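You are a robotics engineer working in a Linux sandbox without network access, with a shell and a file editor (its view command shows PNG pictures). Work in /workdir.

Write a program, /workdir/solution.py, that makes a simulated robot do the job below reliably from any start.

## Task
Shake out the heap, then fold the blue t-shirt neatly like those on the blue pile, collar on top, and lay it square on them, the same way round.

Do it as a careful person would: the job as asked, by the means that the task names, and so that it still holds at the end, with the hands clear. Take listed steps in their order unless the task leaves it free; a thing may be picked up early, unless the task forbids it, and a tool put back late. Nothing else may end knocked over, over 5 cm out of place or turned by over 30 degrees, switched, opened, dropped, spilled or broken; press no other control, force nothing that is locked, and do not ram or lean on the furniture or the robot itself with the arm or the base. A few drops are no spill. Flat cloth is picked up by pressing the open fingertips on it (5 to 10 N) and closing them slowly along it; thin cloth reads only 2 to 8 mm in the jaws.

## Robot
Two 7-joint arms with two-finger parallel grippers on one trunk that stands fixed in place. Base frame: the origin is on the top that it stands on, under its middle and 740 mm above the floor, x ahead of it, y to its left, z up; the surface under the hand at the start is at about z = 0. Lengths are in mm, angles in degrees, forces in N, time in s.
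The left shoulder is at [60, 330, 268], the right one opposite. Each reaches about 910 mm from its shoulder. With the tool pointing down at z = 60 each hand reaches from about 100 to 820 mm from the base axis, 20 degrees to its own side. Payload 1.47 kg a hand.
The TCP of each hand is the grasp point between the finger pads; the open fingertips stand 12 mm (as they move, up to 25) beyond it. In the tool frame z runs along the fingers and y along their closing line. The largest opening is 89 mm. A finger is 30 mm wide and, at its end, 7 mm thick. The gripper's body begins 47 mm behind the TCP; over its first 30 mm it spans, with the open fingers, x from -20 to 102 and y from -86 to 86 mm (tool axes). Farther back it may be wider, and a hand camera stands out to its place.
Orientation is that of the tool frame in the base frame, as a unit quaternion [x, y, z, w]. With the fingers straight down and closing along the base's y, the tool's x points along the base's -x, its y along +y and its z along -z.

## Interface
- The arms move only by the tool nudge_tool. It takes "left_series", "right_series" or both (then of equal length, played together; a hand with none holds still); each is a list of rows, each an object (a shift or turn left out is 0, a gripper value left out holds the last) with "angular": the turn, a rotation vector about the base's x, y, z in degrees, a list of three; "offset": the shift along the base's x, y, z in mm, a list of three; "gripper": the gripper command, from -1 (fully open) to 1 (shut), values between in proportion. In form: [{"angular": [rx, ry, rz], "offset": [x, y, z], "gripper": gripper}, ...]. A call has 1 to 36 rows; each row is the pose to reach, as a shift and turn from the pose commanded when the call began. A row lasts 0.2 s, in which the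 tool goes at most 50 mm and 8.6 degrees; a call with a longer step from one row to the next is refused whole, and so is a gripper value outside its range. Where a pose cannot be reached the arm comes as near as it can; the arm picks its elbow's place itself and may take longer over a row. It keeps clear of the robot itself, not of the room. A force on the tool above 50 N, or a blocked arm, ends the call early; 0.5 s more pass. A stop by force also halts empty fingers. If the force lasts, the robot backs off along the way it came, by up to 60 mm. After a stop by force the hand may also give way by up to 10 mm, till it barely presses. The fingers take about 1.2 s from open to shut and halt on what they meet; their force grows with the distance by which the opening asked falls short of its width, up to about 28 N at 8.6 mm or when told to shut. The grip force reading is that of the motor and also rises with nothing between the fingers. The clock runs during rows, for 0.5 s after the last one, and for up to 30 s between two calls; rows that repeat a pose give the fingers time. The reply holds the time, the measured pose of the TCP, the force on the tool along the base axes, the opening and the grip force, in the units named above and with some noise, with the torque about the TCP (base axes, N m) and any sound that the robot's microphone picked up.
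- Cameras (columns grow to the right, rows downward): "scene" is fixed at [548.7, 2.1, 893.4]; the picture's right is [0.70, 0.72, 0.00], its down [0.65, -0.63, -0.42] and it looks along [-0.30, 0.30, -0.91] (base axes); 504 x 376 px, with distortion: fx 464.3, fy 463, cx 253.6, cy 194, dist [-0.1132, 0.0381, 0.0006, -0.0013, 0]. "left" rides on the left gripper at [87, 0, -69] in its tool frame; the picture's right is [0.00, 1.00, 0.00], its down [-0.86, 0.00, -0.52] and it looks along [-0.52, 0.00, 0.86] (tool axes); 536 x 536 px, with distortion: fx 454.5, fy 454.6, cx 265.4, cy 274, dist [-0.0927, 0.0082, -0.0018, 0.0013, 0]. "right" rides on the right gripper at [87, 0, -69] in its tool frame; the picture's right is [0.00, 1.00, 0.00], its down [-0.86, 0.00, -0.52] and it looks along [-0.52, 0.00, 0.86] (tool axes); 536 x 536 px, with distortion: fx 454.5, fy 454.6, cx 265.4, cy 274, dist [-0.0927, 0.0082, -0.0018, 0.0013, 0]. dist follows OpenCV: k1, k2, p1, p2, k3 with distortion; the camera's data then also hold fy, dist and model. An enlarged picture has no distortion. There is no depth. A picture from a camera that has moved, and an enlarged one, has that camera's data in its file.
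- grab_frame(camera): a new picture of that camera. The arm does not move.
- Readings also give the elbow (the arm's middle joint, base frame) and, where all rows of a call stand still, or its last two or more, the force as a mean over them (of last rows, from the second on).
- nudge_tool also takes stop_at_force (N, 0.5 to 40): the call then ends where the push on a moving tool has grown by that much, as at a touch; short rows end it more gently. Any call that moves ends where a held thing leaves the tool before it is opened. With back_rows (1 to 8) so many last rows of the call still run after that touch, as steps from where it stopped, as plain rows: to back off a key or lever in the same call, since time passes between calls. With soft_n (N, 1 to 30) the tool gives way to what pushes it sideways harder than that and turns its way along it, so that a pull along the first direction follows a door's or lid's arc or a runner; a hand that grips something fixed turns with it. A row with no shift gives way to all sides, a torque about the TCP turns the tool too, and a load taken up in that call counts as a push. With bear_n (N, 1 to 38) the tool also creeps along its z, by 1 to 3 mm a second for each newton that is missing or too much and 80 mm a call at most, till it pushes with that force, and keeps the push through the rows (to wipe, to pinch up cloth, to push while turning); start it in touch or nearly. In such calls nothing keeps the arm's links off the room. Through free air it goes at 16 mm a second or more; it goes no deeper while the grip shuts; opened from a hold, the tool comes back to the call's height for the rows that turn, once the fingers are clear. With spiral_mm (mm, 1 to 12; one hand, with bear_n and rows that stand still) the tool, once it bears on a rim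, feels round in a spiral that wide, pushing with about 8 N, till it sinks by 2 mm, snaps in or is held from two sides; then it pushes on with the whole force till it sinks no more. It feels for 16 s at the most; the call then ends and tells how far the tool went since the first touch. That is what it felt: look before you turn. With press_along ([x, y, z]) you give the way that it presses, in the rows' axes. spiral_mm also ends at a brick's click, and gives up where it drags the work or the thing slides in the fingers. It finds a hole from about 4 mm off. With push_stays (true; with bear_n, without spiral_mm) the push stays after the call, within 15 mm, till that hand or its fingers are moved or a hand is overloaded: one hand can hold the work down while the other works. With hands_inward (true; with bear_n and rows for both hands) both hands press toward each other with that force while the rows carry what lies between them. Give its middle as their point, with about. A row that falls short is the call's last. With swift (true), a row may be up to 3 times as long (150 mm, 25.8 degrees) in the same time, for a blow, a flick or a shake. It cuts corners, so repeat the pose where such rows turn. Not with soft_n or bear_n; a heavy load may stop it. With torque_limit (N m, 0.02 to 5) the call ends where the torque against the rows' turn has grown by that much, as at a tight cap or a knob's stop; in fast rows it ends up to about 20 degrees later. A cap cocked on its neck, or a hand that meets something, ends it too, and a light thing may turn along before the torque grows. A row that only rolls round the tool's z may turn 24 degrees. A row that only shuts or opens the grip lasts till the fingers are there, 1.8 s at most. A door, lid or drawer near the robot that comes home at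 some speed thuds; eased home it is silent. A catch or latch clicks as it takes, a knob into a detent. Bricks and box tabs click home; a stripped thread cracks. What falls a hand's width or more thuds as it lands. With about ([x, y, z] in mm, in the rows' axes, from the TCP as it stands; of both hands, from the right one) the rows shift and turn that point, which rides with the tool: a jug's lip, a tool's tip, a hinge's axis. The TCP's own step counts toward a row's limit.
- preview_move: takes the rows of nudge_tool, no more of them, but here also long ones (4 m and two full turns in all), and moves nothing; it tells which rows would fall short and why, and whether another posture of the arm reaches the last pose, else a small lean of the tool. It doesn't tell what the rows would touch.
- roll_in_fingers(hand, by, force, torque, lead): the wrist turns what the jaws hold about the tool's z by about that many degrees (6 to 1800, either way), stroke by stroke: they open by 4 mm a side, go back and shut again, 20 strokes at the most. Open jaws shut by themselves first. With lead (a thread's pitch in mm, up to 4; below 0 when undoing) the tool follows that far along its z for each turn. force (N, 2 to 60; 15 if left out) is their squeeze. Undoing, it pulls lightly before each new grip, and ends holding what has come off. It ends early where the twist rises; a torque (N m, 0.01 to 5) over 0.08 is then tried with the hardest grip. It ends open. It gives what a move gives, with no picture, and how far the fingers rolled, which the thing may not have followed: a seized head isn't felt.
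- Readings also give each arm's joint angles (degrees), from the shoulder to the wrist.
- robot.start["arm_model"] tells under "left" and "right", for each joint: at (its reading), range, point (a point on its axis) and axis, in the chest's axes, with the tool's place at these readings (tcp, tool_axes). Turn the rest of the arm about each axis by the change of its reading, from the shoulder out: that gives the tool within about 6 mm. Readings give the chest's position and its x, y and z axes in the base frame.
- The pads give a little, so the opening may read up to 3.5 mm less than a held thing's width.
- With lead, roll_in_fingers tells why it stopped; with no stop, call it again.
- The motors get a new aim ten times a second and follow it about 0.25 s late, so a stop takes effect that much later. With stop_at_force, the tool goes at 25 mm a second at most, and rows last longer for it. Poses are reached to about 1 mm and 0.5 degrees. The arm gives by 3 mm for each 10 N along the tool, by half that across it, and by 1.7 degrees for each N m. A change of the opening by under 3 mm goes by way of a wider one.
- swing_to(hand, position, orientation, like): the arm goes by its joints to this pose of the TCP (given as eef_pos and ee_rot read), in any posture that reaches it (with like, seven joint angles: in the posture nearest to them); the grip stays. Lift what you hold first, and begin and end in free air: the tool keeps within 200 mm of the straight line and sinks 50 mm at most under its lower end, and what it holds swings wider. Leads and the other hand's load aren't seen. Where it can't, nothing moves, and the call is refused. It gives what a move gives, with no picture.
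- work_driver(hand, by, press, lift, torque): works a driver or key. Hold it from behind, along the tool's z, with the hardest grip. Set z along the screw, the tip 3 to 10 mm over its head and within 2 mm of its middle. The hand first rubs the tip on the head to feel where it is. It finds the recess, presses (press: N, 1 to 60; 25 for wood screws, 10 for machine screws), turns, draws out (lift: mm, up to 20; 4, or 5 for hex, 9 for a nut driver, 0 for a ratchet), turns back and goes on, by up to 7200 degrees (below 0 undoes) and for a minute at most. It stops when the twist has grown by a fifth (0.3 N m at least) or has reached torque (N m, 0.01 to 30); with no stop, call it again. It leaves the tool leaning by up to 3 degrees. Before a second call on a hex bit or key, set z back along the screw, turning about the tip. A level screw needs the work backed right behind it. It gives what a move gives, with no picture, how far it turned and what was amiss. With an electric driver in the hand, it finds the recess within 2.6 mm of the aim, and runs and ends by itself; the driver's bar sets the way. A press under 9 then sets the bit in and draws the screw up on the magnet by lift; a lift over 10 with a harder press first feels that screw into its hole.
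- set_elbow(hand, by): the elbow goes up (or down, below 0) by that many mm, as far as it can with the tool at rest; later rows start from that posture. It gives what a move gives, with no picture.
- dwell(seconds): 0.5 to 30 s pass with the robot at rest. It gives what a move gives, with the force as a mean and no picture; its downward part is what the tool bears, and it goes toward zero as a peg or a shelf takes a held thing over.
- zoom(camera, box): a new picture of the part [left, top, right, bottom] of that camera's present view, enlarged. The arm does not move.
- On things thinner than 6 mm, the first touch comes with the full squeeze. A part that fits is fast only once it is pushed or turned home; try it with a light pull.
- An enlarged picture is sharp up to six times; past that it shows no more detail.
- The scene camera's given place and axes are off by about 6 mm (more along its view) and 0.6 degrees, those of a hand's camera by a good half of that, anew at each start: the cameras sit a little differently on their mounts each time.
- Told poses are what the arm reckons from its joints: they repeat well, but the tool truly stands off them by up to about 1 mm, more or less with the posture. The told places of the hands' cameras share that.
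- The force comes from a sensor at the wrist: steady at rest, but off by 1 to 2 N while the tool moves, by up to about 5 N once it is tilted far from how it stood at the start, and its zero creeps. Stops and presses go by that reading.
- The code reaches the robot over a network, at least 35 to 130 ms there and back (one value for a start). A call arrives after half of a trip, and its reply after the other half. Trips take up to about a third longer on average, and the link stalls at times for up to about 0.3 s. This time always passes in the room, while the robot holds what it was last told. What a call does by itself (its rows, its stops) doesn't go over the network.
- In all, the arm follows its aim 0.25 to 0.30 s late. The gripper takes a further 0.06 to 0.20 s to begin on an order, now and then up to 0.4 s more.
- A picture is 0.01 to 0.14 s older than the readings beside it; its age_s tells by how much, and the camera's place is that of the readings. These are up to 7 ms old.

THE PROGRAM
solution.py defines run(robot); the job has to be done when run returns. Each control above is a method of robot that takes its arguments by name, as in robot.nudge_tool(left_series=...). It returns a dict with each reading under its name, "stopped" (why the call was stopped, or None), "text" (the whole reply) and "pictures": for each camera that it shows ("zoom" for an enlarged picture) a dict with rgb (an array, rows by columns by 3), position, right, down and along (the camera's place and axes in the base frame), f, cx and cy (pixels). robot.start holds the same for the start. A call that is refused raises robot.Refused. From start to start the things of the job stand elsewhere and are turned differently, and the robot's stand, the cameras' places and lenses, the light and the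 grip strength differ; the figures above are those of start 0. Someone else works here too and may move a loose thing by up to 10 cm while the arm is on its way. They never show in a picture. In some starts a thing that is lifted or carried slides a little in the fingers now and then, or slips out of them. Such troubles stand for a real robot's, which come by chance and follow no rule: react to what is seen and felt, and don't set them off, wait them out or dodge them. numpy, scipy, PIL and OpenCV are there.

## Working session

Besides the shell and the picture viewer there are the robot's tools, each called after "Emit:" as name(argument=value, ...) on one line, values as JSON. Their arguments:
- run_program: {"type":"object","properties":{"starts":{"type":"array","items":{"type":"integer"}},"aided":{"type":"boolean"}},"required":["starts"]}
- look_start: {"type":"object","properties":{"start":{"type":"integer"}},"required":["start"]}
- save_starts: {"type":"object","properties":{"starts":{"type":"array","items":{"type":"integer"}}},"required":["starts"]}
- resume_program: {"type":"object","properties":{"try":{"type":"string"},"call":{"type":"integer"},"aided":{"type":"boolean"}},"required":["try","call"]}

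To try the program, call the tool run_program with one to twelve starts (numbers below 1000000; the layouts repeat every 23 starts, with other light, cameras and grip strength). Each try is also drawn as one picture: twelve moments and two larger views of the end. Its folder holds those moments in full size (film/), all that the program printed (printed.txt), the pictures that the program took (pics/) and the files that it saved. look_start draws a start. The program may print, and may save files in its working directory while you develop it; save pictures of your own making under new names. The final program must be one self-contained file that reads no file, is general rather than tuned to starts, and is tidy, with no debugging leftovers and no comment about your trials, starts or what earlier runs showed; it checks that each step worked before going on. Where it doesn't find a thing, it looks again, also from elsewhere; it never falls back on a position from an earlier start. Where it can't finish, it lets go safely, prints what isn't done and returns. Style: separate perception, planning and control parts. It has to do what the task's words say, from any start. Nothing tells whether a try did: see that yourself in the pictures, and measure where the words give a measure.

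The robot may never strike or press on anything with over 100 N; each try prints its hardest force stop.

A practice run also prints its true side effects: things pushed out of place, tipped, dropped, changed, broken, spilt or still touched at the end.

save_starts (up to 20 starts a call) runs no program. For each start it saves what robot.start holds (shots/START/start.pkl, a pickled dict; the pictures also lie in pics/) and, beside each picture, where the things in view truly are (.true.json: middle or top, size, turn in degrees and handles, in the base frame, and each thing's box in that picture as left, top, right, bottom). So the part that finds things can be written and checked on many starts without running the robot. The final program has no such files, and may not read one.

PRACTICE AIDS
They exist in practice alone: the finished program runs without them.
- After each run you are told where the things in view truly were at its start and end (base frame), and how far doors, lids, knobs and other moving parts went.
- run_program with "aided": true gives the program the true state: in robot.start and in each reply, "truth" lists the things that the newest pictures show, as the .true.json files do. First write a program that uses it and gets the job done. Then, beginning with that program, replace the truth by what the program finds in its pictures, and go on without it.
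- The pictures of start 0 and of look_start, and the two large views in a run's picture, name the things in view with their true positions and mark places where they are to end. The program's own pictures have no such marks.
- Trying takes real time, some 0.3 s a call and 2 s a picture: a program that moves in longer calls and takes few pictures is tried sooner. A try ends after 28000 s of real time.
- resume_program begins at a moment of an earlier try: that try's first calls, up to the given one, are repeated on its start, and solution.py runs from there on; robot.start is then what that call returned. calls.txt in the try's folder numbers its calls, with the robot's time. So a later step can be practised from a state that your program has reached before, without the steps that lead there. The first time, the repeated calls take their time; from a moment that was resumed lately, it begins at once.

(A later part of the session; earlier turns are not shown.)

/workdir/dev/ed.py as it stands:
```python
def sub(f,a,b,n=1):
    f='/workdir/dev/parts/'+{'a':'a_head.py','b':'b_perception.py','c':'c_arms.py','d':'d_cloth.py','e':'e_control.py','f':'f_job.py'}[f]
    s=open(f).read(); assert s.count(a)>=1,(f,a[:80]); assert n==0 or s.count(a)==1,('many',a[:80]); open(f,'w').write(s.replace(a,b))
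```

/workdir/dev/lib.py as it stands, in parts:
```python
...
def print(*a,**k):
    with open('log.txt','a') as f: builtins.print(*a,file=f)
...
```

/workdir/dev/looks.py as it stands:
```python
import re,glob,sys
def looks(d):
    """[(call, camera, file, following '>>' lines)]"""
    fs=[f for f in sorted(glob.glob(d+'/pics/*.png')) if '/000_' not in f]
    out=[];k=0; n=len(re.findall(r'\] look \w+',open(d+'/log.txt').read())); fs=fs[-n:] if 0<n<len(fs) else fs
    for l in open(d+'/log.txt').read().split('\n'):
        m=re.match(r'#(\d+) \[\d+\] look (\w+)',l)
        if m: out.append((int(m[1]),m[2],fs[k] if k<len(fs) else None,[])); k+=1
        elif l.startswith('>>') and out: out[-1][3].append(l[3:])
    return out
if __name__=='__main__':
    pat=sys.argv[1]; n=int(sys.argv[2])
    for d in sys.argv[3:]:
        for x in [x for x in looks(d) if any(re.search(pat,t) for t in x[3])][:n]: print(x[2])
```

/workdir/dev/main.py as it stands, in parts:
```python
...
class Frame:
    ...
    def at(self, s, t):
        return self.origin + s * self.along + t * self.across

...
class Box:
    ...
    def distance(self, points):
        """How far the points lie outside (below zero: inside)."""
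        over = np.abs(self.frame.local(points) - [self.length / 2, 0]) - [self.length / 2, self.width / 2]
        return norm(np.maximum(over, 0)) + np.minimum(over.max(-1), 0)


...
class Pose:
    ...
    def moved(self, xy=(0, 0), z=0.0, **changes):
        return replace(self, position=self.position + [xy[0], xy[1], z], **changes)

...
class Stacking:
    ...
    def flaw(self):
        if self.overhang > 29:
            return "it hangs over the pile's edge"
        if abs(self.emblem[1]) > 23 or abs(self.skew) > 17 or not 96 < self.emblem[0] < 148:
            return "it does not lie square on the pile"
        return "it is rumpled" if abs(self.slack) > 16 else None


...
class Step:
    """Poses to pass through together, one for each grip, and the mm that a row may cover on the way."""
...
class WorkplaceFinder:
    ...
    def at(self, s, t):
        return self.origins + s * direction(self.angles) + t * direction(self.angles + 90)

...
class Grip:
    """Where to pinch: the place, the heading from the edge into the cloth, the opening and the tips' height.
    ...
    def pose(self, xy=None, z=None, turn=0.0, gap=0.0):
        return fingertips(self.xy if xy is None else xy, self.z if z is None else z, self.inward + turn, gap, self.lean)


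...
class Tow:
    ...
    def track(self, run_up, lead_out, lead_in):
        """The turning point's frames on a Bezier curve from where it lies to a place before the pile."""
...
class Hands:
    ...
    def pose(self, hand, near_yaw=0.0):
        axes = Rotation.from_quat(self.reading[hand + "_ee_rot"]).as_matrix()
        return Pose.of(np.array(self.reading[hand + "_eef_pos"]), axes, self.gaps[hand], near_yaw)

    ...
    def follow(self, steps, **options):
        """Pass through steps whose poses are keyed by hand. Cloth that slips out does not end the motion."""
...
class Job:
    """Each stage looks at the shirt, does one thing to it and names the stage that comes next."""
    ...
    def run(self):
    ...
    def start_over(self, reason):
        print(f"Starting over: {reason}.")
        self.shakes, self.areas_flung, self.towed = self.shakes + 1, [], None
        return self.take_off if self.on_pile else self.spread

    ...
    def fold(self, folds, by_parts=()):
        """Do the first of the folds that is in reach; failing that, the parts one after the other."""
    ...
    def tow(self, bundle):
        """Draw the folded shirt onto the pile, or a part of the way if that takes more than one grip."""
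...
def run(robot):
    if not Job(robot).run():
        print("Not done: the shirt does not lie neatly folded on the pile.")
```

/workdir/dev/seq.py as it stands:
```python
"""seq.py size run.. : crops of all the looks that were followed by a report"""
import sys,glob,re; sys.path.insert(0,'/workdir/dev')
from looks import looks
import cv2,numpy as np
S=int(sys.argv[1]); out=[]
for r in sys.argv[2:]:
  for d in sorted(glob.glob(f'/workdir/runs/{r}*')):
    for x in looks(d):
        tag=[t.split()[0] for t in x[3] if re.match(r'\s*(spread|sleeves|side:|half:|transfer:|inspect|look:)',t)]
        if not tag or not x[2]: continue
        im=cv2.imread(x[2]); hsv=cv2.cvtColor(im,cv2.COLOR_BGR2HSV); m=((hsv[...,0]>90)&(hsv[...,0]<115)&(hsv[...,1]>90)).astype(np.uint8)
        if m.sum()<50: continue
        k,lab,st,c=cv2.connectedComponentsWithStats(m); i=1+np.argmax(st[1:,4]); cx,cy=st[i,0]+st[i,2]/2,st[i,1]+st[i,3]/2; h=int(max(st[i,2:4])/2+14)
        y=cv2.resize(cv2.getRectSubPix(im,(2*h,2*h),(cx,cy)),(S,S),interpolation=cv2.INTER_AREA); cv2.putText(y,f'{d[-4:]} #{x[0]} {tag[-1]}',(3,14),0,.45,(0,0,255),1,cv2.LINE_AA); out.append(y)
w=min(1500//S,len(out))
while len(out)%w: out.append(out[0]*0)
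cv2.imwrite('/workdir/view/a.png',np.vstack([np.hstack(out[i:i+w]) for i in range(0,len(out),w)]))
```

View /workdir/view/a.png

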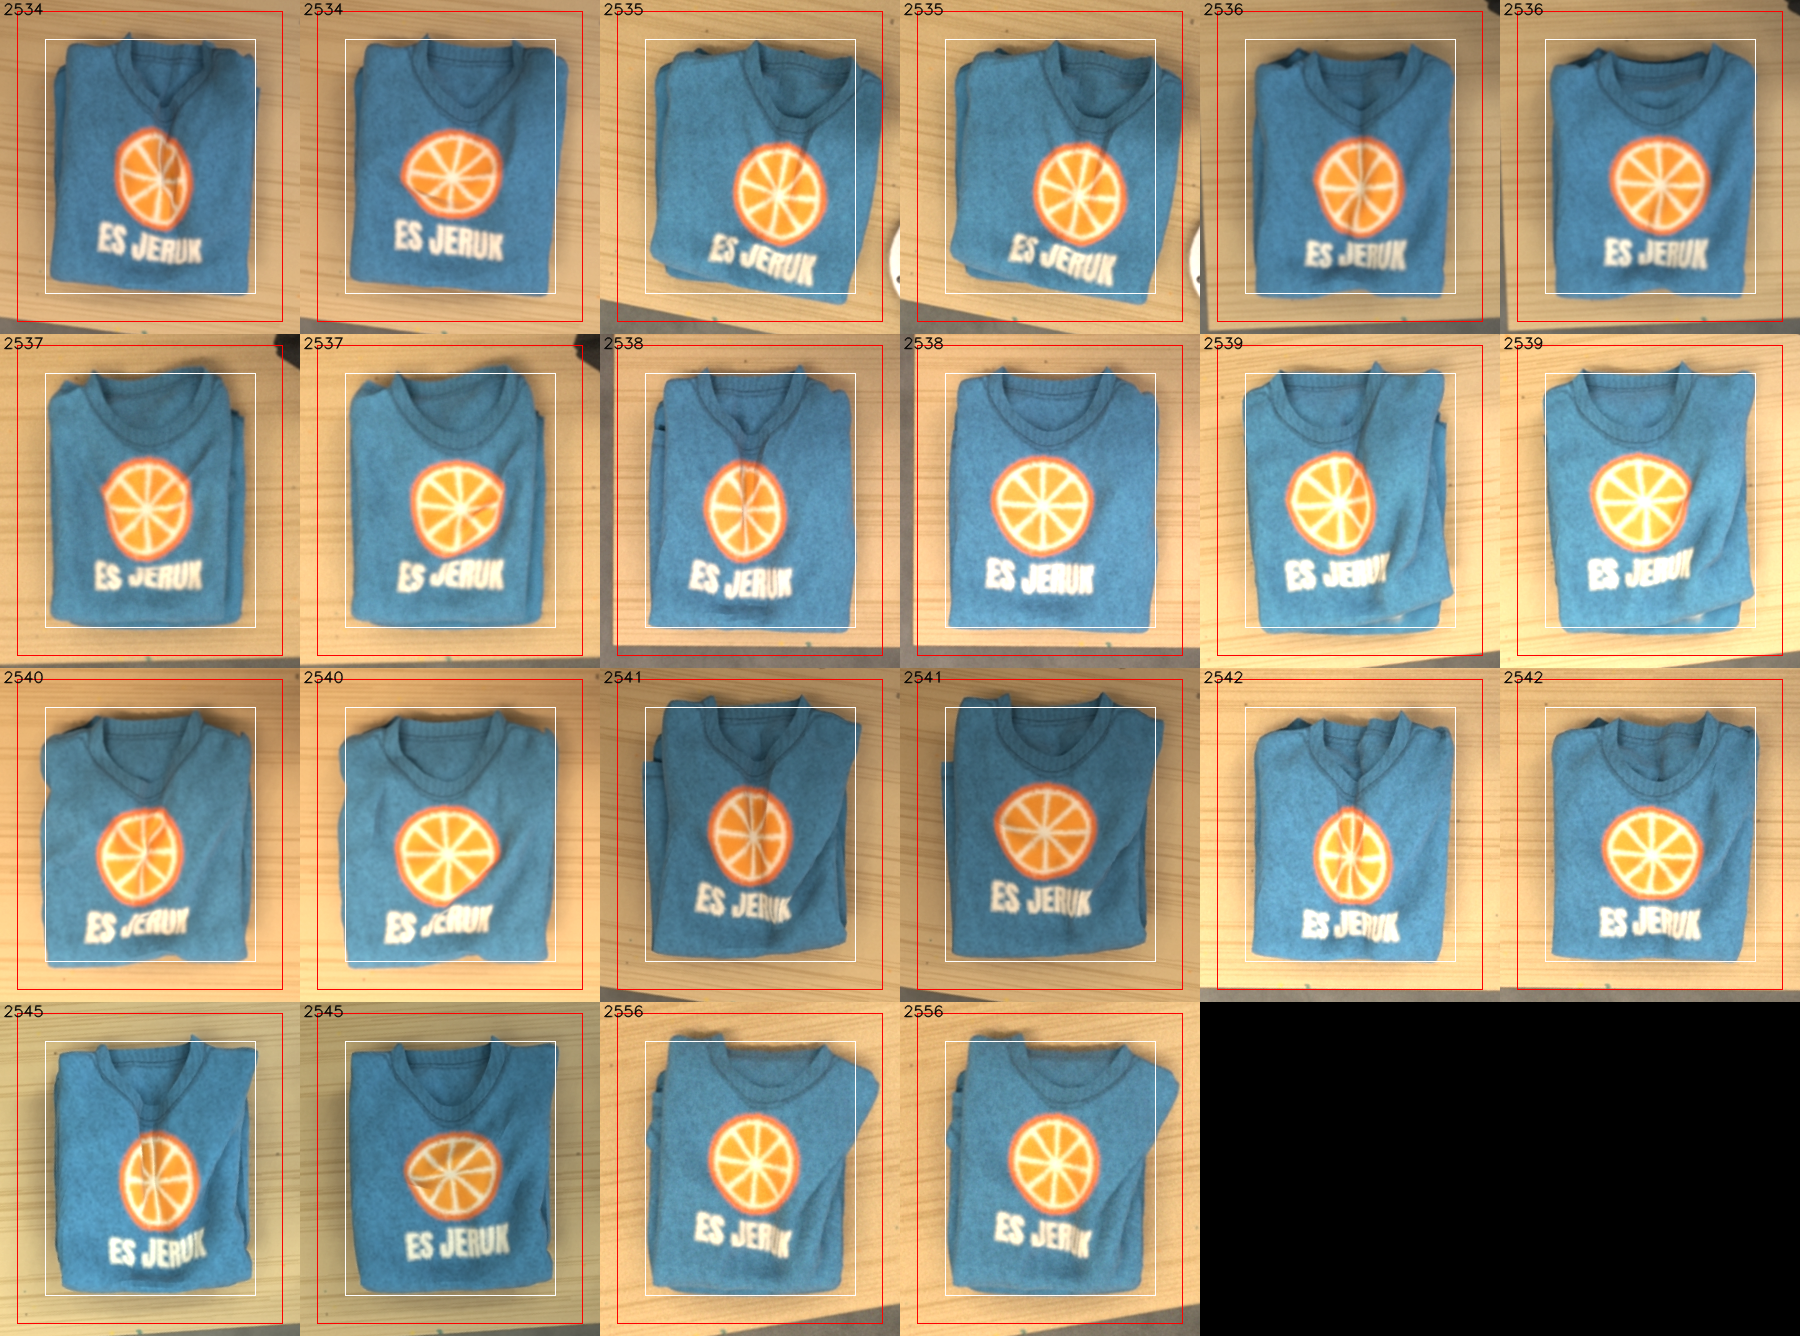

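```bash
cd /workdir/dev; for d in ../runs/04[3-8]_start*; do s=${d##*start}; l=$((s%23)); if [ $l = 5 -o $l = 3 ]; then echo $d L$l $(grep -h -E "transfer:|inspect" $d/log.txt | cut -c4-130| head -2); fi; done; python3 seq.py 250 048_start2544 048_start2556 048_start2535; sed -n '/transfer: bundle/,/inspect/p' ../runs/048_start2535/log.txt | cut -c1-200; sed -n '/half: strip/,/transfer/p' ../runs/048_start2544/log.txt | cut -c1-200 | head -12
```

```text
../runs/043_start2441 L3
../runs/043_start2443 L5 transfer: bundle 231 183 out 3 emblem [126. 9.] 7376 inspect: box 219 183 -2.0 s -0.0 6.0 t 3.0 9.0 emblem [130. 18.] 6568 slack 12 skew 0
../runs/044_start2464 L3
../runs/045_start2487 L3
../runs/046_start2510 L3
../runs/046_start2512 L5 transfer: bundle 224 187 out 2 emblem [120. -13.] 6104 inspect: box 214 179 -0.5 s -1.0 1.0 t 1.0 8.0 emblem [124. -5.] 4896 slack 19 skew -1
../runs/046_start2533 L3 transfer: bundle 224 198 out 3 emblem [126. 1.] 7188 inspect: box 216 197 -1.5 s -0.0 4.0 t -5.0 -3.0 emblem [134. -4.] 6073 slack 6 skew -6
../runs/048_start2535 L5 transfer: bundle 234 197 out 2 emblem [129. 12.] 7552 inspect: box 218 197 -7.5 s -3.0 15.0 t -1.0 31.0 emblem [133. 26.] 6530 slack 7 skew -11
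../runs/048_start2556 L3 transfer: bundle 234 179 out 4 emblem [108. -8.] 6640 inspect: box 228 177 -4.0 s -12.0 5.0 t -5.0 26.0 emblem [102. 3.] 6280 slack 10 skew -9
>> transfer: bundle 234 197 out 2 emblem [129.  12.] 7552
>>   plan ('left',) (0,) 11
#116 [1893] t=227.0 nudge 1  l[438, 24, 375] g43.6 F1 r[436, -192, 239] g21.6 F0 
#117 [1896] t=229.3 swing   l[407, 65, 167] g43.6 F0 r[436, -192, 239] g21.6 F0 l dq3 [49, -2, -12, 129, 0, 52, 82] 
#118 [1897] look left
#119 [1902] t=230.6 nudge 3  l[407, 65, 33] g43.6 F1 r[436, -192, 239] g21.6 F0 
#120 [1933] t=233.0 nudge 9 ['bear_n'] l[419, 52, 31] g6.5 F7 r[436, -192, 239] g21.6 F0 
>> pinch {'left': 6.5}
#121 [2028] t=240.8 nudge 36  l[509, 665, 56] g4.9 F0 r[436, -192, 239] g21.6 F0 
#122 [2113] t=247.2 nudge 29  l[45, 532, 112] g4.3 F0 r[436, -192, 239] g21.6 F0 
#123 [2142] t=249.2 nudge 3 ['stop_at_force'] l[20, 528, 86] g4.3 F0 r[436, -192, 239] g21.6 F0 
#124 [2173] t=251.8 nudge 5  l[21, 528, 177] g34.7 F1 r[436, -192, 239] g21.6 F0 
#125 [2179] t=254.1 swing   l[31, 542, 243] g34.7 F1 r[436, -192, 239] g21.6 F0 l dq1 [-70, -53, -7, 154, -20, 84, -24] 
#126 [2181] t=255.8 swing   l[87, 518, 375] g34.7 F2 r[436, -192, 239] g21.6 F0 l dq6 [-119, -73, -1, 147, 28, 96, -68] 
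#127 [2182] t=257.4 nudge 1  l[87, 518, 375] g88.7 F2 r[436, -192, 239] g21.6 F0 
#128 [2183] look left
>> inspect: box 218 197 -7.5 s -3.0 15.0 t -1.0 31.0 emblem [133.  26.] 6530 slack 7 skew -11
>> half: strip 433 179 out 6 [(60, 89, 88), (130, 87, 88), (200, 88, 90), (300, 90, 88), (400, 88, 86)]
>>   plan ('left', 'right') (0, 0) 17
#84 [1435] t=151.0 nudge 1  l[349, 80, 475] g48.4 F1 r[435, -193, 239] g49.2 F1 
#85 [1437] t=152.8 swing   l[309, 261, 167] g48.4 F0 r[435, -193, 239] g49.2 F1 l dq1 [8, -33, 0, 156, 9, 63, 48] 
#86 [1440] t=156.3 swing   l[309, 261, 167] g48.4 F0 r[198, 155, 167] g49.2 F0 r dq4 [71, 4, 4, 124, -9, 41, 37] 
#87 [1442] look left
#88 [1443] look right
#89 [1458] t=158.0 nudge 4  l[309, 261, 30] g48.4 F1 r[199, 155, 30] g49.2 F0 
#90 [1546] t=160.7 nudge 9 ['bear_n'] l[310, 260, 30] g3.6 F5 r[200, 157, 30] g4.8 F5 
>> pinch {'left': 3.6, 'right': 4.8}
#91 [1613] t=164.5 nudge 16  l[571, 7, 45] g3.2 F2 r[457, -113, 45] g4.4 F3 
#92 [1646] t=166.9 nudge 7  l[589, -11, 163] g22.0 F0 r[475, -132, 164] g21.6 F1 
```

View /workdir/view/a.png

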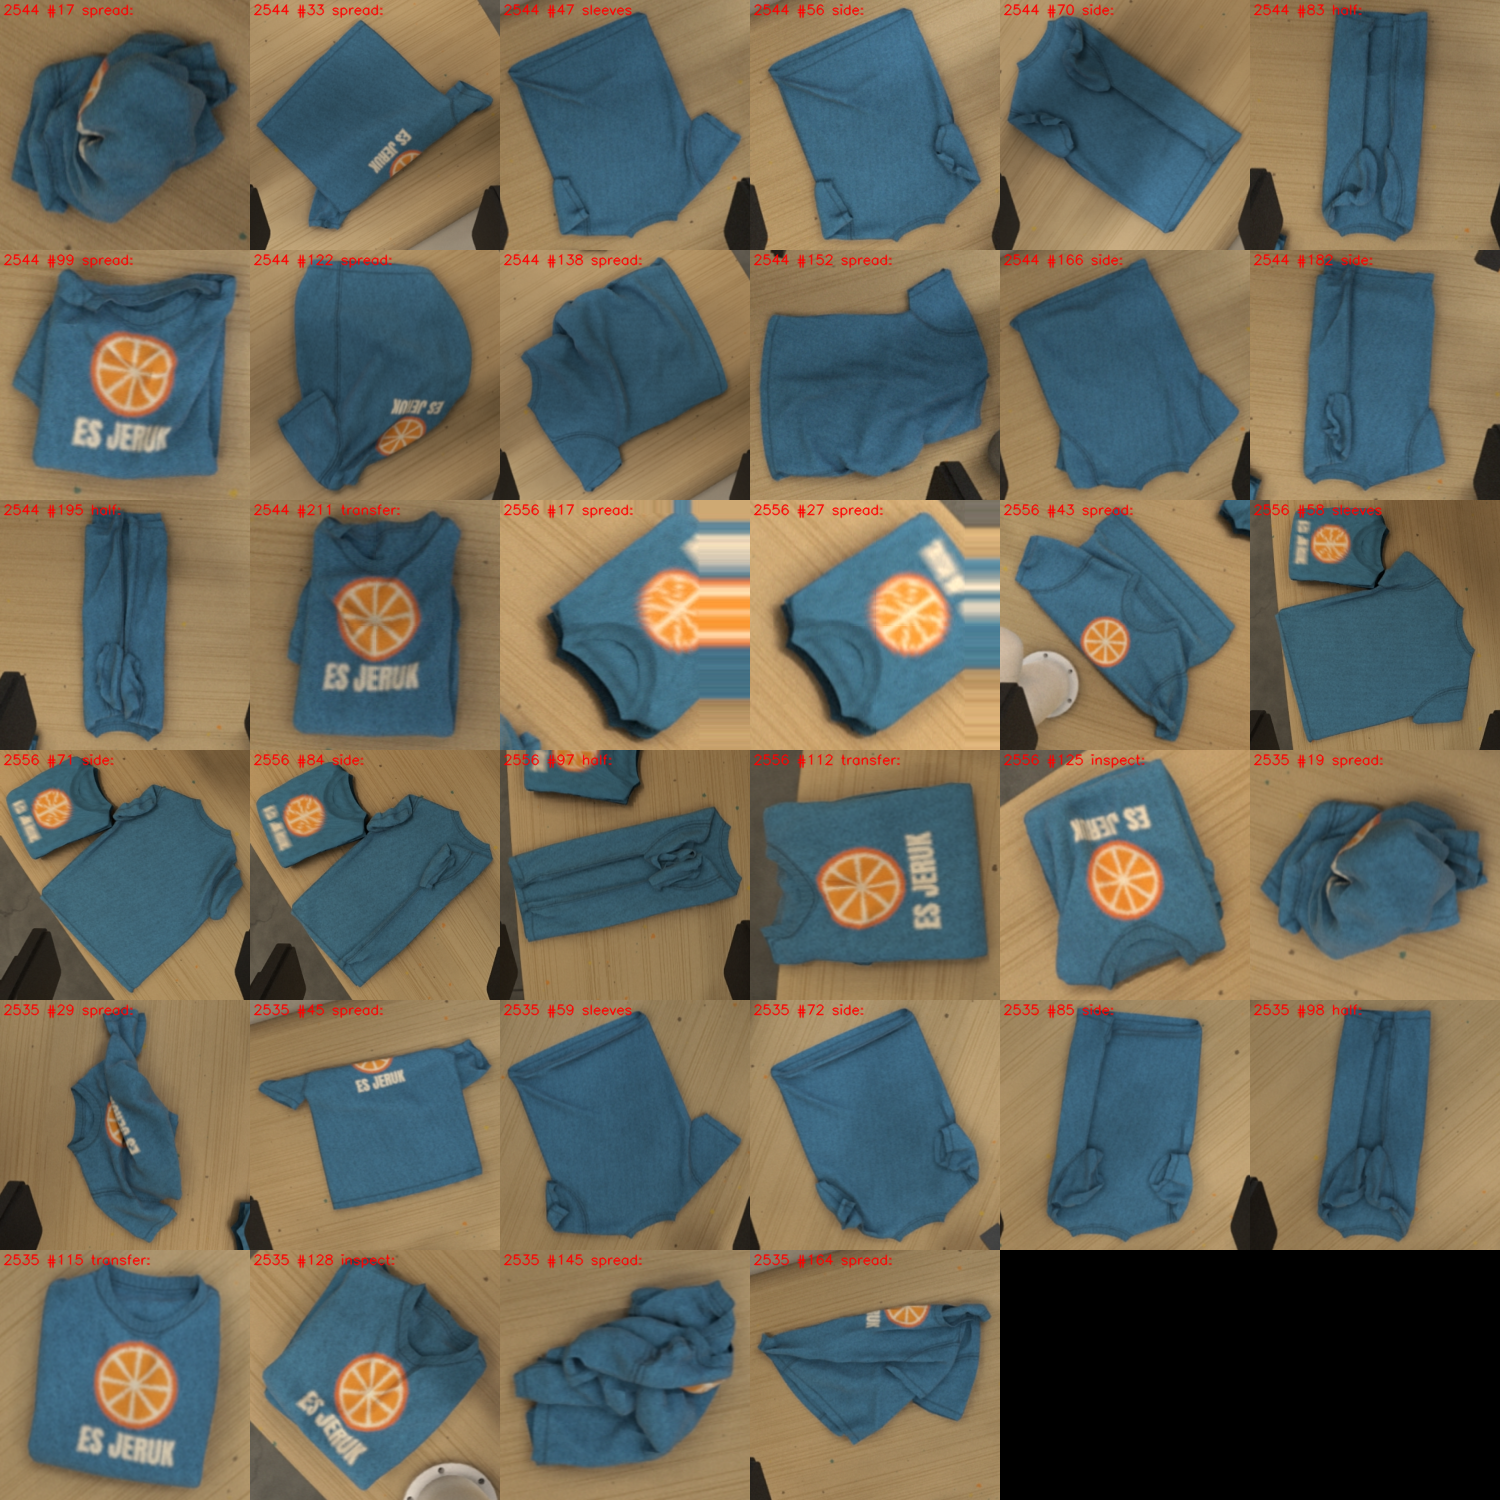

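```bash
cd /workdir/dev; grep -E ">> (pile|side|half|pinch|spread)" ../runs/048_start2537/log.txt | cut -c1-160; sed -n '/Starting over: induced/,$p' ../runs/048_start2538/log.txt | grep -E "bear_n|pile \[" | head -4 | cut -c1-160;  sed -n '/Starting over/,$p' ../runs/048_start2535/log.txt ../runs/047_start2524/log.txt | grep -E "bear_n" | head -1 | cut -c1-160; grep -h "pile \[" ../runs/048_start2538/log.txt | head -2; grep -E "^#[0-9]+ \[" ../runs/048_start2545/log.txt | tail -1 | cut -c1-80; for s in 2534 2536 2544; do grep -E "^#[0-9]+ \[" ../runs/048_start$s/log.txt | tail -1| cut -c1-80; done; python3 seq.py 300 048_start2537 048_start2545
```

```text
>> pile [330. 454.] 133.6 216 177 34
>> spread: area 27 hem None print False
>> pinch {'left': 1.9, 'right': 3.5}
>> pinch {'left': 2.9}
>> spread: area 95 hem 313 print True
>> pinch {'left': 3.5, 'right': 2.9}
>> spread: area 138 hem 313 print False
>> side: misfit 1.7 Frame(origin=array([238.75106222, 226.29949305]), angle=np.float64(314.2215591368356))
>> side: misfit 1.7 Frame(origin=array([238.75106222, 226.29949305]), angle=np.float64(314.2215591368356))
>> pinch {'left': 3.5, 'right': 2.9}
>> side: misfit 1.2 Frame(origin=array([248.34338363, 231.67656606]), angle=np.float64(315.2818306405345))
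>> pinch {'left': 3.5, 'right': 3.5}
>> half: strip 435 160 out 5 [(60, 82, 81), (130, 79, 79), (200, 80, 79), (300, 77, 80), (400, 80, 78)]
>> pinch {'left': 6.4, 'right': 6.1}
>> pile [330. 454.] 133.6 216 178 34
>> pinch {'left': 7.2}
#130 [2166] t=248.2 nudge 9 ['bear_n'] l[362, 364, 75] g0.0 F0 r[205, -78, 240] g21.5 F0 
#133 [2189] t=252.8 nudge 9 ['bear_n'] l[357, 369, 73] g0.0 F0 r[205, -78, 240] g21.5 F1 
#136 [2217] t=257.4 nudge 9 ['bear_n'] l[353, 374, 75] g0.0 F0 r[205, -79, 240] g21.5 F0 
#146 [2257] t=271.4 nudge 9 ['bear_n'] l[363, 364, 75] g0.0 F0 r[205, -79, 240] g21.5 F1 
#135 [2227] t=269.1 nudge 9 ['bear_n'] l[204, 555, 71] g3.6 F6 r[436, -192, 239] g21.6 F0 
>> pile [290. 433.] 135.3 218 178 44
>> pile [291. 433.] 135.1 217 179 44
#206 [2679] look left
#123 [2211] look left
#121 [2183] look left
#211 [2698] look left
```

View /workdir/view/a.png

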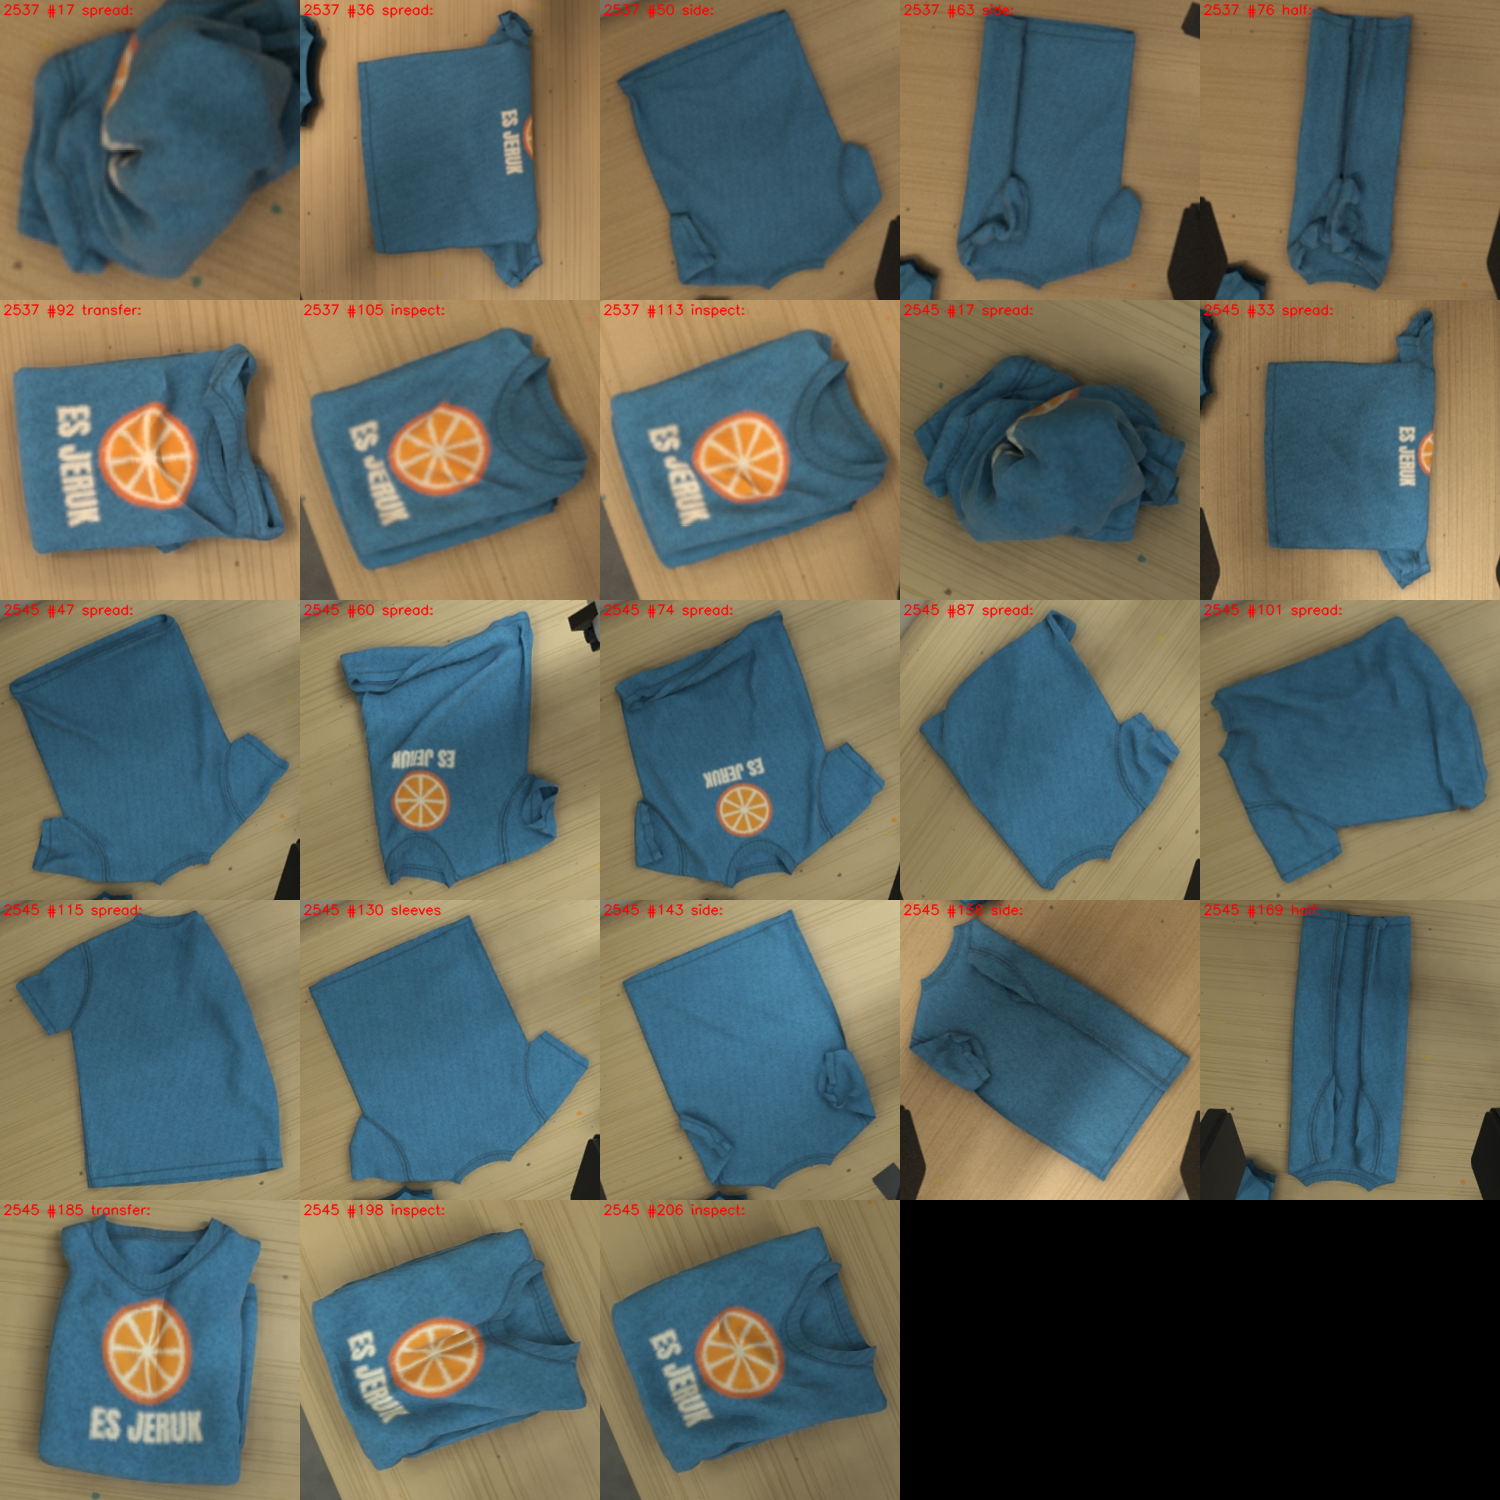

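```bash
cd /workdir/dev; python3 - <<'E'
import glob,re,numpy as np
R=[]
for d in sorted(glob.glob('/workdir/runs/04[6-8]_start*')):
    T=open(d+'/log.txt').read()
    for m in re.finditer(r'hem (\S+) print False\n>>   flat\? length (\d+) misfit (\S+)((?:(?!flat\?).)*?)>> half: strip (\d+) (\d+) out \d+ (\[[^\n]*)',T,re.S):
        sl=re.findall(r'sleeves (\[.*\])',m[4]); w=[a+b for s,a,b in eval(m[7])]
        p=re.findall(r'pinch (.*)',m[4]); v=[list(map(float,re.findall(r'[\d.]+',x))) for x in p]
        fr=re.findall(r'side: .*array\(\[\s*(\S+)\s*,\s*(\S+?)\s*\]\), angle=np.float64\((\S+)\)\)',m[4]); fr=np.array(fr,float); a=np.radians(fr[-2,2]); sh=(fr[-1,:2]-fr[-2,:2])@[-np.sin(a),np.cos(a)]
        z=re.findall(r"bear_n'\] l\[\S+ \S+ (\d+)\].*? F(\d+) r\[\S+ \S+ (\d+)\].*? F(\d+)",m[4])
        R.append((int(m[6]),d[-4:],'hem',m[1],w,[x[1] for x in eval(sl[0])],v[-2:],'shift',round(sh),round(fr[-1,2]-fr[-2,2],1),[tuple(map(int,x)) for x in z[-2:]]))
for r in sorted(R,key=lambda r:r[0]): print(*r)
E
```

```text
156 2544 hem 303 [152, 153, 154, 155, 152] [] [[4.4], [4.8, 4.4]] shift -1 4.0 [(30, 6, 27, 6), (29, 7, 27, 5)]
160 2537 hem 313 [163, 158, 159, 157, 158] [] [[3.5, 2.9], [3.5, 3.5]] shift 11 1.1 [(28, 6, 27, 7), (29, 5, 27, 7)]
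173 2507 hem 297 [177, 173, 171, 171, 168] [-198.0] [[4.3, 3.3], [4.0, 3.3]] shift 7 1.1 [(29, 6, 27, 5), (28, 7, 27, 8)]
174 2521 hem 293 [177, 175, 174, 168, 159] [-222.0] [[4.0, 3.6], [4.0, 2.9]] shift -3 2.9 [(28, 5, 27, 6), (28, 6, 27, 5)]
174 2527 hem 290 [176, 175, 174, 170, 160] [232.0] [[4.0, 3.6], [5.6, 3.6]] shift 9 1.1 [(28, 6, 27, 6), (27, 6, 27, 6)]
176 2508 hem 297 [181, 175, 176, 171, 161] [-195.0] [[4.7, 3.7], [4.7, 3.7]] shift 11 2.1 [(29, 6, 27, 5), (29, 5, 27, 6)]
176 2522 hem 309 [176, 173, 175, 177, 166] [230.0, -231.0] [[3.6, 4.1], [3.6, 4.3]] shift 12 0.2 [(28, 6, 28, 6), (28, 7, 27, 7)]
177 2525 hem 303 [182, 176, 176, 175, 167] [227.0, -225.0] [[3.8, 2.9], [3.8, 3.2]] shift 5 1.7 [(28, 6, 27, 6), (28, 6, 27, 7)]
179 2514 hem 308 [195, 185, 179, 172, 161] [-199.0] [[4.3, 4.3], [4.1, 2.4]] shift 1 2.9 [(29, 6, 27, 5), (31, 6, 27, 8)]
179 2517 hem 307 [187, 184, 176, 175, 166] [] [[4.0, 2.9], [4.4, 3.3]] shift 1 3.0 [(29, 6, 27, 7), (30, 6, 28, 5)]
179 2526 hem 310 [174, 177, 177, 176, 174] [224.0] [[4.0, 3.2], [2.8, 3.2]] shift 4 -0.3 [(28, 7, 27, 5), (28, 7, 27, 5)]
179 2544 hem 310 [177, 175, 178, 178, 174] [-223.0] [[4.0, 3.2], [4.0, 3.2]] shift -2 2.1 [(29, 5, 27, 6), (29, 6, 27, 5)]
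180 2535 hem 310 [185, 181, 181, 176, 168] [187.0, -228.0] [[4.0, 2.9], [4.0, 2.9]] shift 1 1.1 [(30, 6, 26, 6), (29, 6, 26, 6)]
180 2545 hem 317 [176, 176, 178, 180, 175] [214.0, -233.0] [[3.9, 2.9], [4.7, 3.6]] shift 14 0.2 [(30, 7, 27, 6), (28, 7, 27, 5)]
181 2536 hem 298 [181, 179, 180, 181, 175] [-230.0] [[2.9, 3.2], [4.0, 2.9]] shift 7 1.6 [(29, 6, 27, 5), (28, 7, 27, 5)]
181 2542 hem 296 [184, 180, 181, 178, 169] [184.0, -228.0] [[4.1, 3.7], [4.1, 3.7]] shift 0 1.6 [(28, 6, 26, 6), (28, 6, 27, 6)]
181 2556 hem 306 [180, 178, 179, 181, 172] [182.0, -201.0] [[4.8, 5.3], [3.7, 3.9]] shift 1 0.9 [(27, 6, 30, 5), (27, 6, 30, 6)]
182 2520 hem 297 [188, 184, 180, 177, 161] [218.0, -200.0] [[4.0, 3.2], [3.5, 4.0]] shift 9 2.1 [(28, 6, 26, 6), (30, 6, 26, 7)]
183 2512 hem 308 [179, 180, 183, 183, 179] [219.0, -227.0] [[3.5, 3.3], [4.0, 3.3]] shift 9 0.4 [(28, 6, 28, 5), (28, 7, 27, 6)]
183 2524 hem 300 [181, 179, 181, 183, 174] [182.0, -222.0] [[5.2, 4.3], [4.8, 2.8]] shift 7 1.2 [(30, 6, 27, 6), (28, 7, 26, 6)]
184 2533 hem 290 [190, 186, 183, 178, 160] [220.0] [[4.8, 3.3], [4.4, 3.7]] shift 4 1.6 [(27, 6, 32, 6), (28, 5, 28, 7)]
184 2534 hem 317 [174, 175, 184, 183, 177] [219.0, -228.0] [[2.9, 4.0], [3.6, 3.2]] shift 9 0.3 [(30, 7, 27, 6), (29, 5, 27, 6)]
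184 2540 hem 314 [185, 181, 183, 183, 177] [227.0, -227.0] [[4.4, 3.2], [4.4, 3.2]] shift 13 0.8 [(28, 7, 27, 6), (28, 7, 27, 6)]
184 2541 hem 300 [183, 181, 183, 184, 175] [233.0, -228.0] [[4.0, 4.0], [3.2, 3.6]] shift 11 0.6 [(28, 6, 26, 6), (28, 8, 27, 6)]
185 2519 hem 313 [179, 182, 184, 184, 179] [-225.0] [[4.9, 3.5], [3.5, 2.7]] shift 8 3.1 [(29, 5, 27, 6), (29, 6, 26, 7)]
185 2529 hem 310 [186, 184, 184, 184, 179] [-227.0] [[3.5, 3.1], [3.8, 2.8]] shift 6 2.5 [(29, 5, 27, 6), (29, 7, 27, 5)]
185 2539 hem 290 [188, 181, 186, 184, 175] [-222.0] [[3.5, 3.8], [3.1, 2.4]] shift 4 1.1 [(28, 6, 28, 6), (28, 6, 27, 7)]
186 2511 hem 303 [186, 183, 185, 185, 176] [-227.0] [[4.3, 4.0], [4.0, 2.9]] shift 2 1.3 [(28, 7, 27, 7), (29, 6, 27, 6)]
186 2513 hem 306 [192, 187, 185, 184, 174] [-191.0] [[3.6, 2.7], [4.0, 2.3]] shift -4 3.0 [(28, 5, 27, 6), (30, 5, 27, 6)]
186 2518 hem 306 [187, 186, 185, 178, 173] [232.0, -210.0] [[3.2, 2.8], [5.2, 3.6]] shift 6 0.9 [(28, 6, 26, 5), (30, 6, 26, 6)]
188 2509 hem 310 [182, 184, 185, 188, 184] [229.0, -183.0] [[3.9, 3.1], [2.8, 3.1]] shift 6 -0.1 [(28, 6, 26, 6), (29, 5, 26, 5)]
189 2528 hem 298 [187, 186, 188, 188, 184] [-225.0] [[4.0, 3.2], [3.6, 3.6]] shift -4 2.2 [(28, 5, 27, 5), (28, 7, 27, 6)]
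189 2538 hem 307 [180, 182, 188, 190, 184] [-197.0] [[3.7, 3.7], [3.0, 3.3]] shift 6 0.8 [(28, 7, 27, 6), (29, 6, 28, 5)]
190 2523 hem 308 [186, 187, 188, 191, 185] [-203.0] [[4.0, 3.6], [3.6, 2.9]] shift 0 2.0 [(29, 6, 27, 6), (30, 5, 27, 5)]
```

```bash
cd /workdir/dev; cp -r parts parts_v48; cat > /tmp/x.py <<'E'
from ed import sub
sub('d','''    A hold that is thinner than the thickness given has missed some layers.
''','''    A hold that is thinner than the thickness given has missed some layers. On the pile, the height is felt for.
''')
sub('d','''    thickness: float = 0.0
''','''    thickness: float = 0.0
    on_pile: bool = False
''')
sub('d','''        self.at_pile = pile.distance(xy) < 40
        self.grip = Grip(xy, frame.angle + 180, 44.0, 9.0 + self.at_pile * (pile.height + 8), creep=18.0)
''','''        self.at_pile = pile.distance(xy) < 40
        self.grip = Grip(xy, frame.angle + 180, 44.0, pile.height if self.at_pile else 9.0, creep=18.0, on_pile=self.at_pile)
''')
sub('d','''    grip = Grip(end, pile.frame.angle, 44.0, 9.0 + (pile.height + 8) * (pile.distance(end) < 30))
''','''    on_pile = pile.distance(end) < 30
    grip = Grip(end, pile.frame.angle, 44.0, pile.height if on_pile else 9.0, on_pile=on_pile)
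''')
sub('d','''        """The steps along a track and over the pile; the last one sets the fold down."""''','''        """The steps along a track and over the pile; the last one sets the fold down.

        The collar's end cuts the last bend short, so the hand swerves to the outside of it.
        """''')
sub('d','''        path += [(pile.frame.at(s, 0), turn) for s in (-30, 70) if s > now + 15]
''','''        swerve = np.clip(0.12 * (track[len(track) // 2].angle - track[-1].angle), -18, 18) if track else 0.0
        path += [(pile.frame.at(s, swerve), turn) for s in (-30, 70) if s > now + 15]
''')
sub('e','''        deeper = dict.fromkeys(down, 0.0)
''','''        deeper, on_pile = dict.fromkeys(down, 0.0), any(grip.on_pile for grip in grips.values())
''')
sub('e','''                             Step({hand: pose.moved(z=25) for hand, pose in down.items()})])
''','''                             Step({hand: pose.moved(z=50 if on_pile else 25) for hand, pose in down.items()})])
''')
sub('e','''            self.follow([Step(down)])
''','''            if on_pile:
                self.follow([Step({hand: pose.moved(z=50) for hand, pose in down.items()})])
                self.follow([Step(down, pace=10.0)], stop_at_force=2)
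            else:
                self.follow([Step(down)])
''')
sub('f','''    ROUNDS = 70
''','''    ROUNDS = 70
    PATIENCE = 620.0
    TIME_TO_SPREAD = 150.0
''')
sub('f','''        self.open_sides = ()
''','''        self.open_sides = ()
        self.flaw = "the shirt does not lie folded on the pile"
''')
sub('f','''    def run(self):
        stage, setbacks = self.survey, 0
        for _ in range(self.ROUNDS):
            try:''','''    def run(self):
        """Go through the stages; tells what is amiss at the end, or None."""
        stage, setbacks = self.survey, 0
        for _ in range(self.ROUNDS):
            if stage is None or (stage in (self.survey, self.spread, self.take_off) and not self.has_time(0.0)):
                break
            try:''')
sub('f','''            if stage is None:
                return True
        return False
''','''        return self.flaw

    def has_time(self, seconds=TIME_TO_SPREAD):
        return self.hands.reading["time"] + seconds < self.PATIENCE
''')
sub('f','''        if flaw:
            return self.start_over(flaw)
        self.fold(half''','''        if flaw and self.has_time():
            return self.start_over(flaw)
        self.fold(half''')
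sub('f','''        return self.start_over(flaw) if flaw else self.tow(bundle)''','''        return self.start_over(flaw) if flaw and self.has_time() else self.tow(bundle)''')
sub('f','''        return self.start_over(stacking.flaw()) if stacking.flaw() else None
''','''        if stacking.flaw() and self.has_time():
            return self.start_over(stacking.flaw())
        self.flaw = stacking.flaw()
        return None
''')
sub('f','''    if not Job(robot).run():
        print("Not done: the shirt does not lie neatly folded on the pile.")''','''    flaw = Job(robot).run()
    print(f"Not done: {flaw}." if flaw else "The shirt lies folded on the pile.")''')
E
PYTHONPATH=. python3 /tmp/x.py; cat > build.sh <<'E'
#!/bin/bash
cd /workdir/dev; cat parts/*.py > main.py; grep -v '# dbg$' main.py > final.py
E
./build.sh; grep -n "\.run()\|'time'\|\"time\"" sim.py | head; python3 -m pyflakes final.py; awk 'length>125' final.py | wc -l; grep -n "dbg" final.py; cat fin.py; cat looks.py; head -5 ../runs/048_start2534/calls.txt
```

```text
88:    ok=J.run(); builtins.print(f'L{n} s{seed}',ok,f'{time.time()-t:.0f}s t{R.t:.0f} min{R.minm:.0f}',' '.join(R.out),flush=True); return R,J
10
"""fin.py runs..: final looks in the pile's axes, with its true outline and the 25 mm band"""
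import sys,glob,re; sys.path.insert(0,'/workdir/dev')
from main import *; from geo import load; from looks import looks
T=[]; k=.9
for d in sorted(sum([glob.glob(f'/workdir/runs/{r}*') for r in sys.argv[2:]],[])):
    L=looks(d); G=open(d+'/log.txt').read(); I=[x for x in L if any(t.startswith('inspect') for t in x[3])]
    if not I: continue
    x,y,a,l,w,h=map(float,re.findall(r'>> pile \[\s*(\S+)\s+(\S+)\] (\S+) (\S+) (\S+) (\S+)',G)[-1]); fr=Frame(np.array([x,y]),a)
    for X in ([I[0],I[-1]] if sys.argv[1]=='both' else I[-1:]):
        p=load(X[2]); S,U=np.meshgrid(np.arange(-150,150,k),np.arange(-135,135,k),indexing='ij'); u,v,_=Shot(p,True).project(lifted(fr.world(np.stack([S,U],-1)),h+18))
        im=np.clip(cv2.remap(p['rgb'],u.astype(np.float32),v.astype(np.float32),cv2.INTER_LINEAR)[:,:,::-1]*1.3,0,255).astype(np.uint8).copy()
        for m,c in ((0,(255,255,255)),(25,(0,0,255))): cv2.rectangle(im,(int((135-94.5-m)/k),int((150-114.5-m)/k)),(int((135+94.5+m)/k),int((150+114.5+m)/k)),c,1)
        cv2.putText(im,d[-4:],(3,14),0,.5,(0,0,0),1,16); T.append(im)
n=6 if sys.argv[1]=='both' else 5
while len(T)%n: T.append(T[0]*0)
cv2.imwrite('/workdir/view/a.png',np.vstack([np.hstack(T[i:i+n]) for i in range(0,len(T),n)]))
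import re,glob,sys
def looks(d):
    """[(call, camera, file, following '>>' lines)]"""
    fs=[f for f in sorted(glob.glob(d+'/pics/*.png')) if '/000_' not in f]
    out=[];k=0; n=len(re.findall(r'\] look \w+',open(d+'/log.txt').read())); fs=fs[-n:] if 0<n<len(fs) else fs
    for l in open(d+'/log.txt').read().split('\n'):
        m=re.match(r'#(\d+) \[\d+\] look (\w+)',l)
        if m: out.append((int(m[1]),m[2],fs[k] if k<len(fs) else None,[])); k+=1
        elif l.startswith('>>') and out: out[-1][3].append(l[3:])
    return out
if __name__=='__main__':
    pat=sys.argv[1]; n=int(sys.argv[2])
    for d in sys.argv[3:]:
        for x in [x for x in looks(d) if any(re.search(pat,t) for t in x[3])][:n]: print(x[2])
1 0.1 s grab_frame
2 0.3 s grab_frame
3 0.4 s grab_frame
4 3.6 s swing_to
5 3.8 s grab_frame
python3.13: No module named pyflakes
```

```bash
cd /workdir/dev; sed -n 1,95p sim.py | cut -c1-220 | grep -n -i -E "slip|time|drop|off" | head -20; python3 - <<'E'
import ast,re
s=open('/workdir/dev/final.py').read(); t=ast.parse(s)
names=set()
for n in ast.walk(t):
    if isinstance(n,(ast.FunctionDef,ast.ClassDef)): names.add(n.name)
    if isinstance(n,ast.Name) and isinstance(n.ctx,ast.Store): names.add(n.id)
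    if isinstance(n,ast.Attribute) and isinstance(n.ctx,ast.Store): names.add(n.attr)
    if isinstance(n,ast.alias): names.add(n.name)
print([n for n in names if len(re.findall(r'\b'+n+r'\b',s))<2])
for f in ast.walk(t):
    if isinstance(f,ast.FunctionDef):
        st={n.id for n in ast.walk(f) if isinstance(n,ast.Name) and isinstance(n.ctx,ast.Store)}|{a.arg for a in f.args.args}
        ld={n.id for n in ast.walk(f) if isinstance(n,ast.Name) and isinstance(n.ctx,ast.Load)}
        u=st-ld-{'_','self'}
        if u: print(f.name,u)
E
awk 'length>122{print FNR": "length}' final.py | tr '\n' ' '; (timeout 400 python3 sim.py 4 0 3 5 > /tmp/s1.txt 2>&1 & timeout 400 python3 sim.py 2 17 3 5 20 > /tmp/s2.txt 2>&1; wait); tail -n 12 /tmp/s1.txt /tmp/s2.txt
```

```text
67:    def off(): R.cloth=(Frame(R.rel[-1][0],R.rng.uniform(0,360)),direction(np.arange(0,360,20))*[120,70],None,8)
71:        if R.stage=='take_off' and not R.done: off(); R.done=True
74:    for n in ('survey','spread','fold_sleeves','fold_side','fold_half','transfer','inspect','take_off'):
79:    R=World(n,seed); R.trouble=trouble; J=Job(R); script(R,J); J.ROUNDS=rounds; t=time.time()
88:    ok=J.run(); builtins.print(f'L{n} s{seed}',ok,f'{time.time()-t:.0f}s t{R.t:.0f} min{R.minm:.0f}',' '.join(R.out),flush=True); return R,J
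['numpy']
811: 130 944: 124 976: 127 1061: 126 1198: 125 1208: 123 1222: 132 1230: 148 1245: 133 1409: 124 1650: 126 1652: 128 1734: 128 1837: 132 ==> /tmp/s1.txt <==
  File "/workdir/dev/sim.py", line 91, in <module>
    for n in [int(x) for x in sys.argv[2:] if x!='-v'] or range(23): go(n,seed,v)
                                                                     ~~^^^^^^^^^^
  File "/workdir/dev/sim.py", line 88, in go
    ok=J.run(); builtins.print(f'L{n} s{seed}',ok,f'{time.time()-t:.0f}s t{R.t:.0f} min{R.minm:.0f}',' '.join(R.out),flush=True); return R,J
  File "/workdir/dev/main.py", line 1470, in run
    if stage is None or (stage in (self.survey, self.spread, self.take_off) and not self.has_time(0.0)):
                                                                                    ~~~~~~~~~~~~~^^^^^
  File "/workdir/dev/main.py", line 1483, in has_time
    return self.hands.reading["time"] + seconds < self.PATIENCE
           ~~~~~~~~~~~~~~~~~~^^^^^^^^
KeyError: 'time'

==> /tmp/s2.txt <==
  File "/workdir/dev/sim.py", line 91, in <module>
    for n in [int(x) for x in sys.argv[2:] if x!='-v'] or range(23): go(n,seed,v)
                                                                     ~~^^^^^^^^^^
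  File "/workdir/dev/sim.py", line 88, in go
    ok=J.run(); builtins.print(f'L{n} s{seed}',ok,f'{time.time()-t:.0f}s t{R.t:.0f} min{R.minm:.0f}',' '.join(R.out),flush=True); return R,J
  File "/workdir/dev/main.py", line 1470, in run
    if stage is None or (stage in (self.survey, self.spread, self.take_off) and not self.has_time(0.0)):
                                                                                    ~~~~~~~~~~~~~^^^^^
  File "/workdir/dev/main.py", line 1483, in has_time
    return self.hands.reading["time"] + seconds < self.PATIENCE
           ~~~~~~~~~~~~~~~~~~^^^^^^^^
KeyError: 'time'
```

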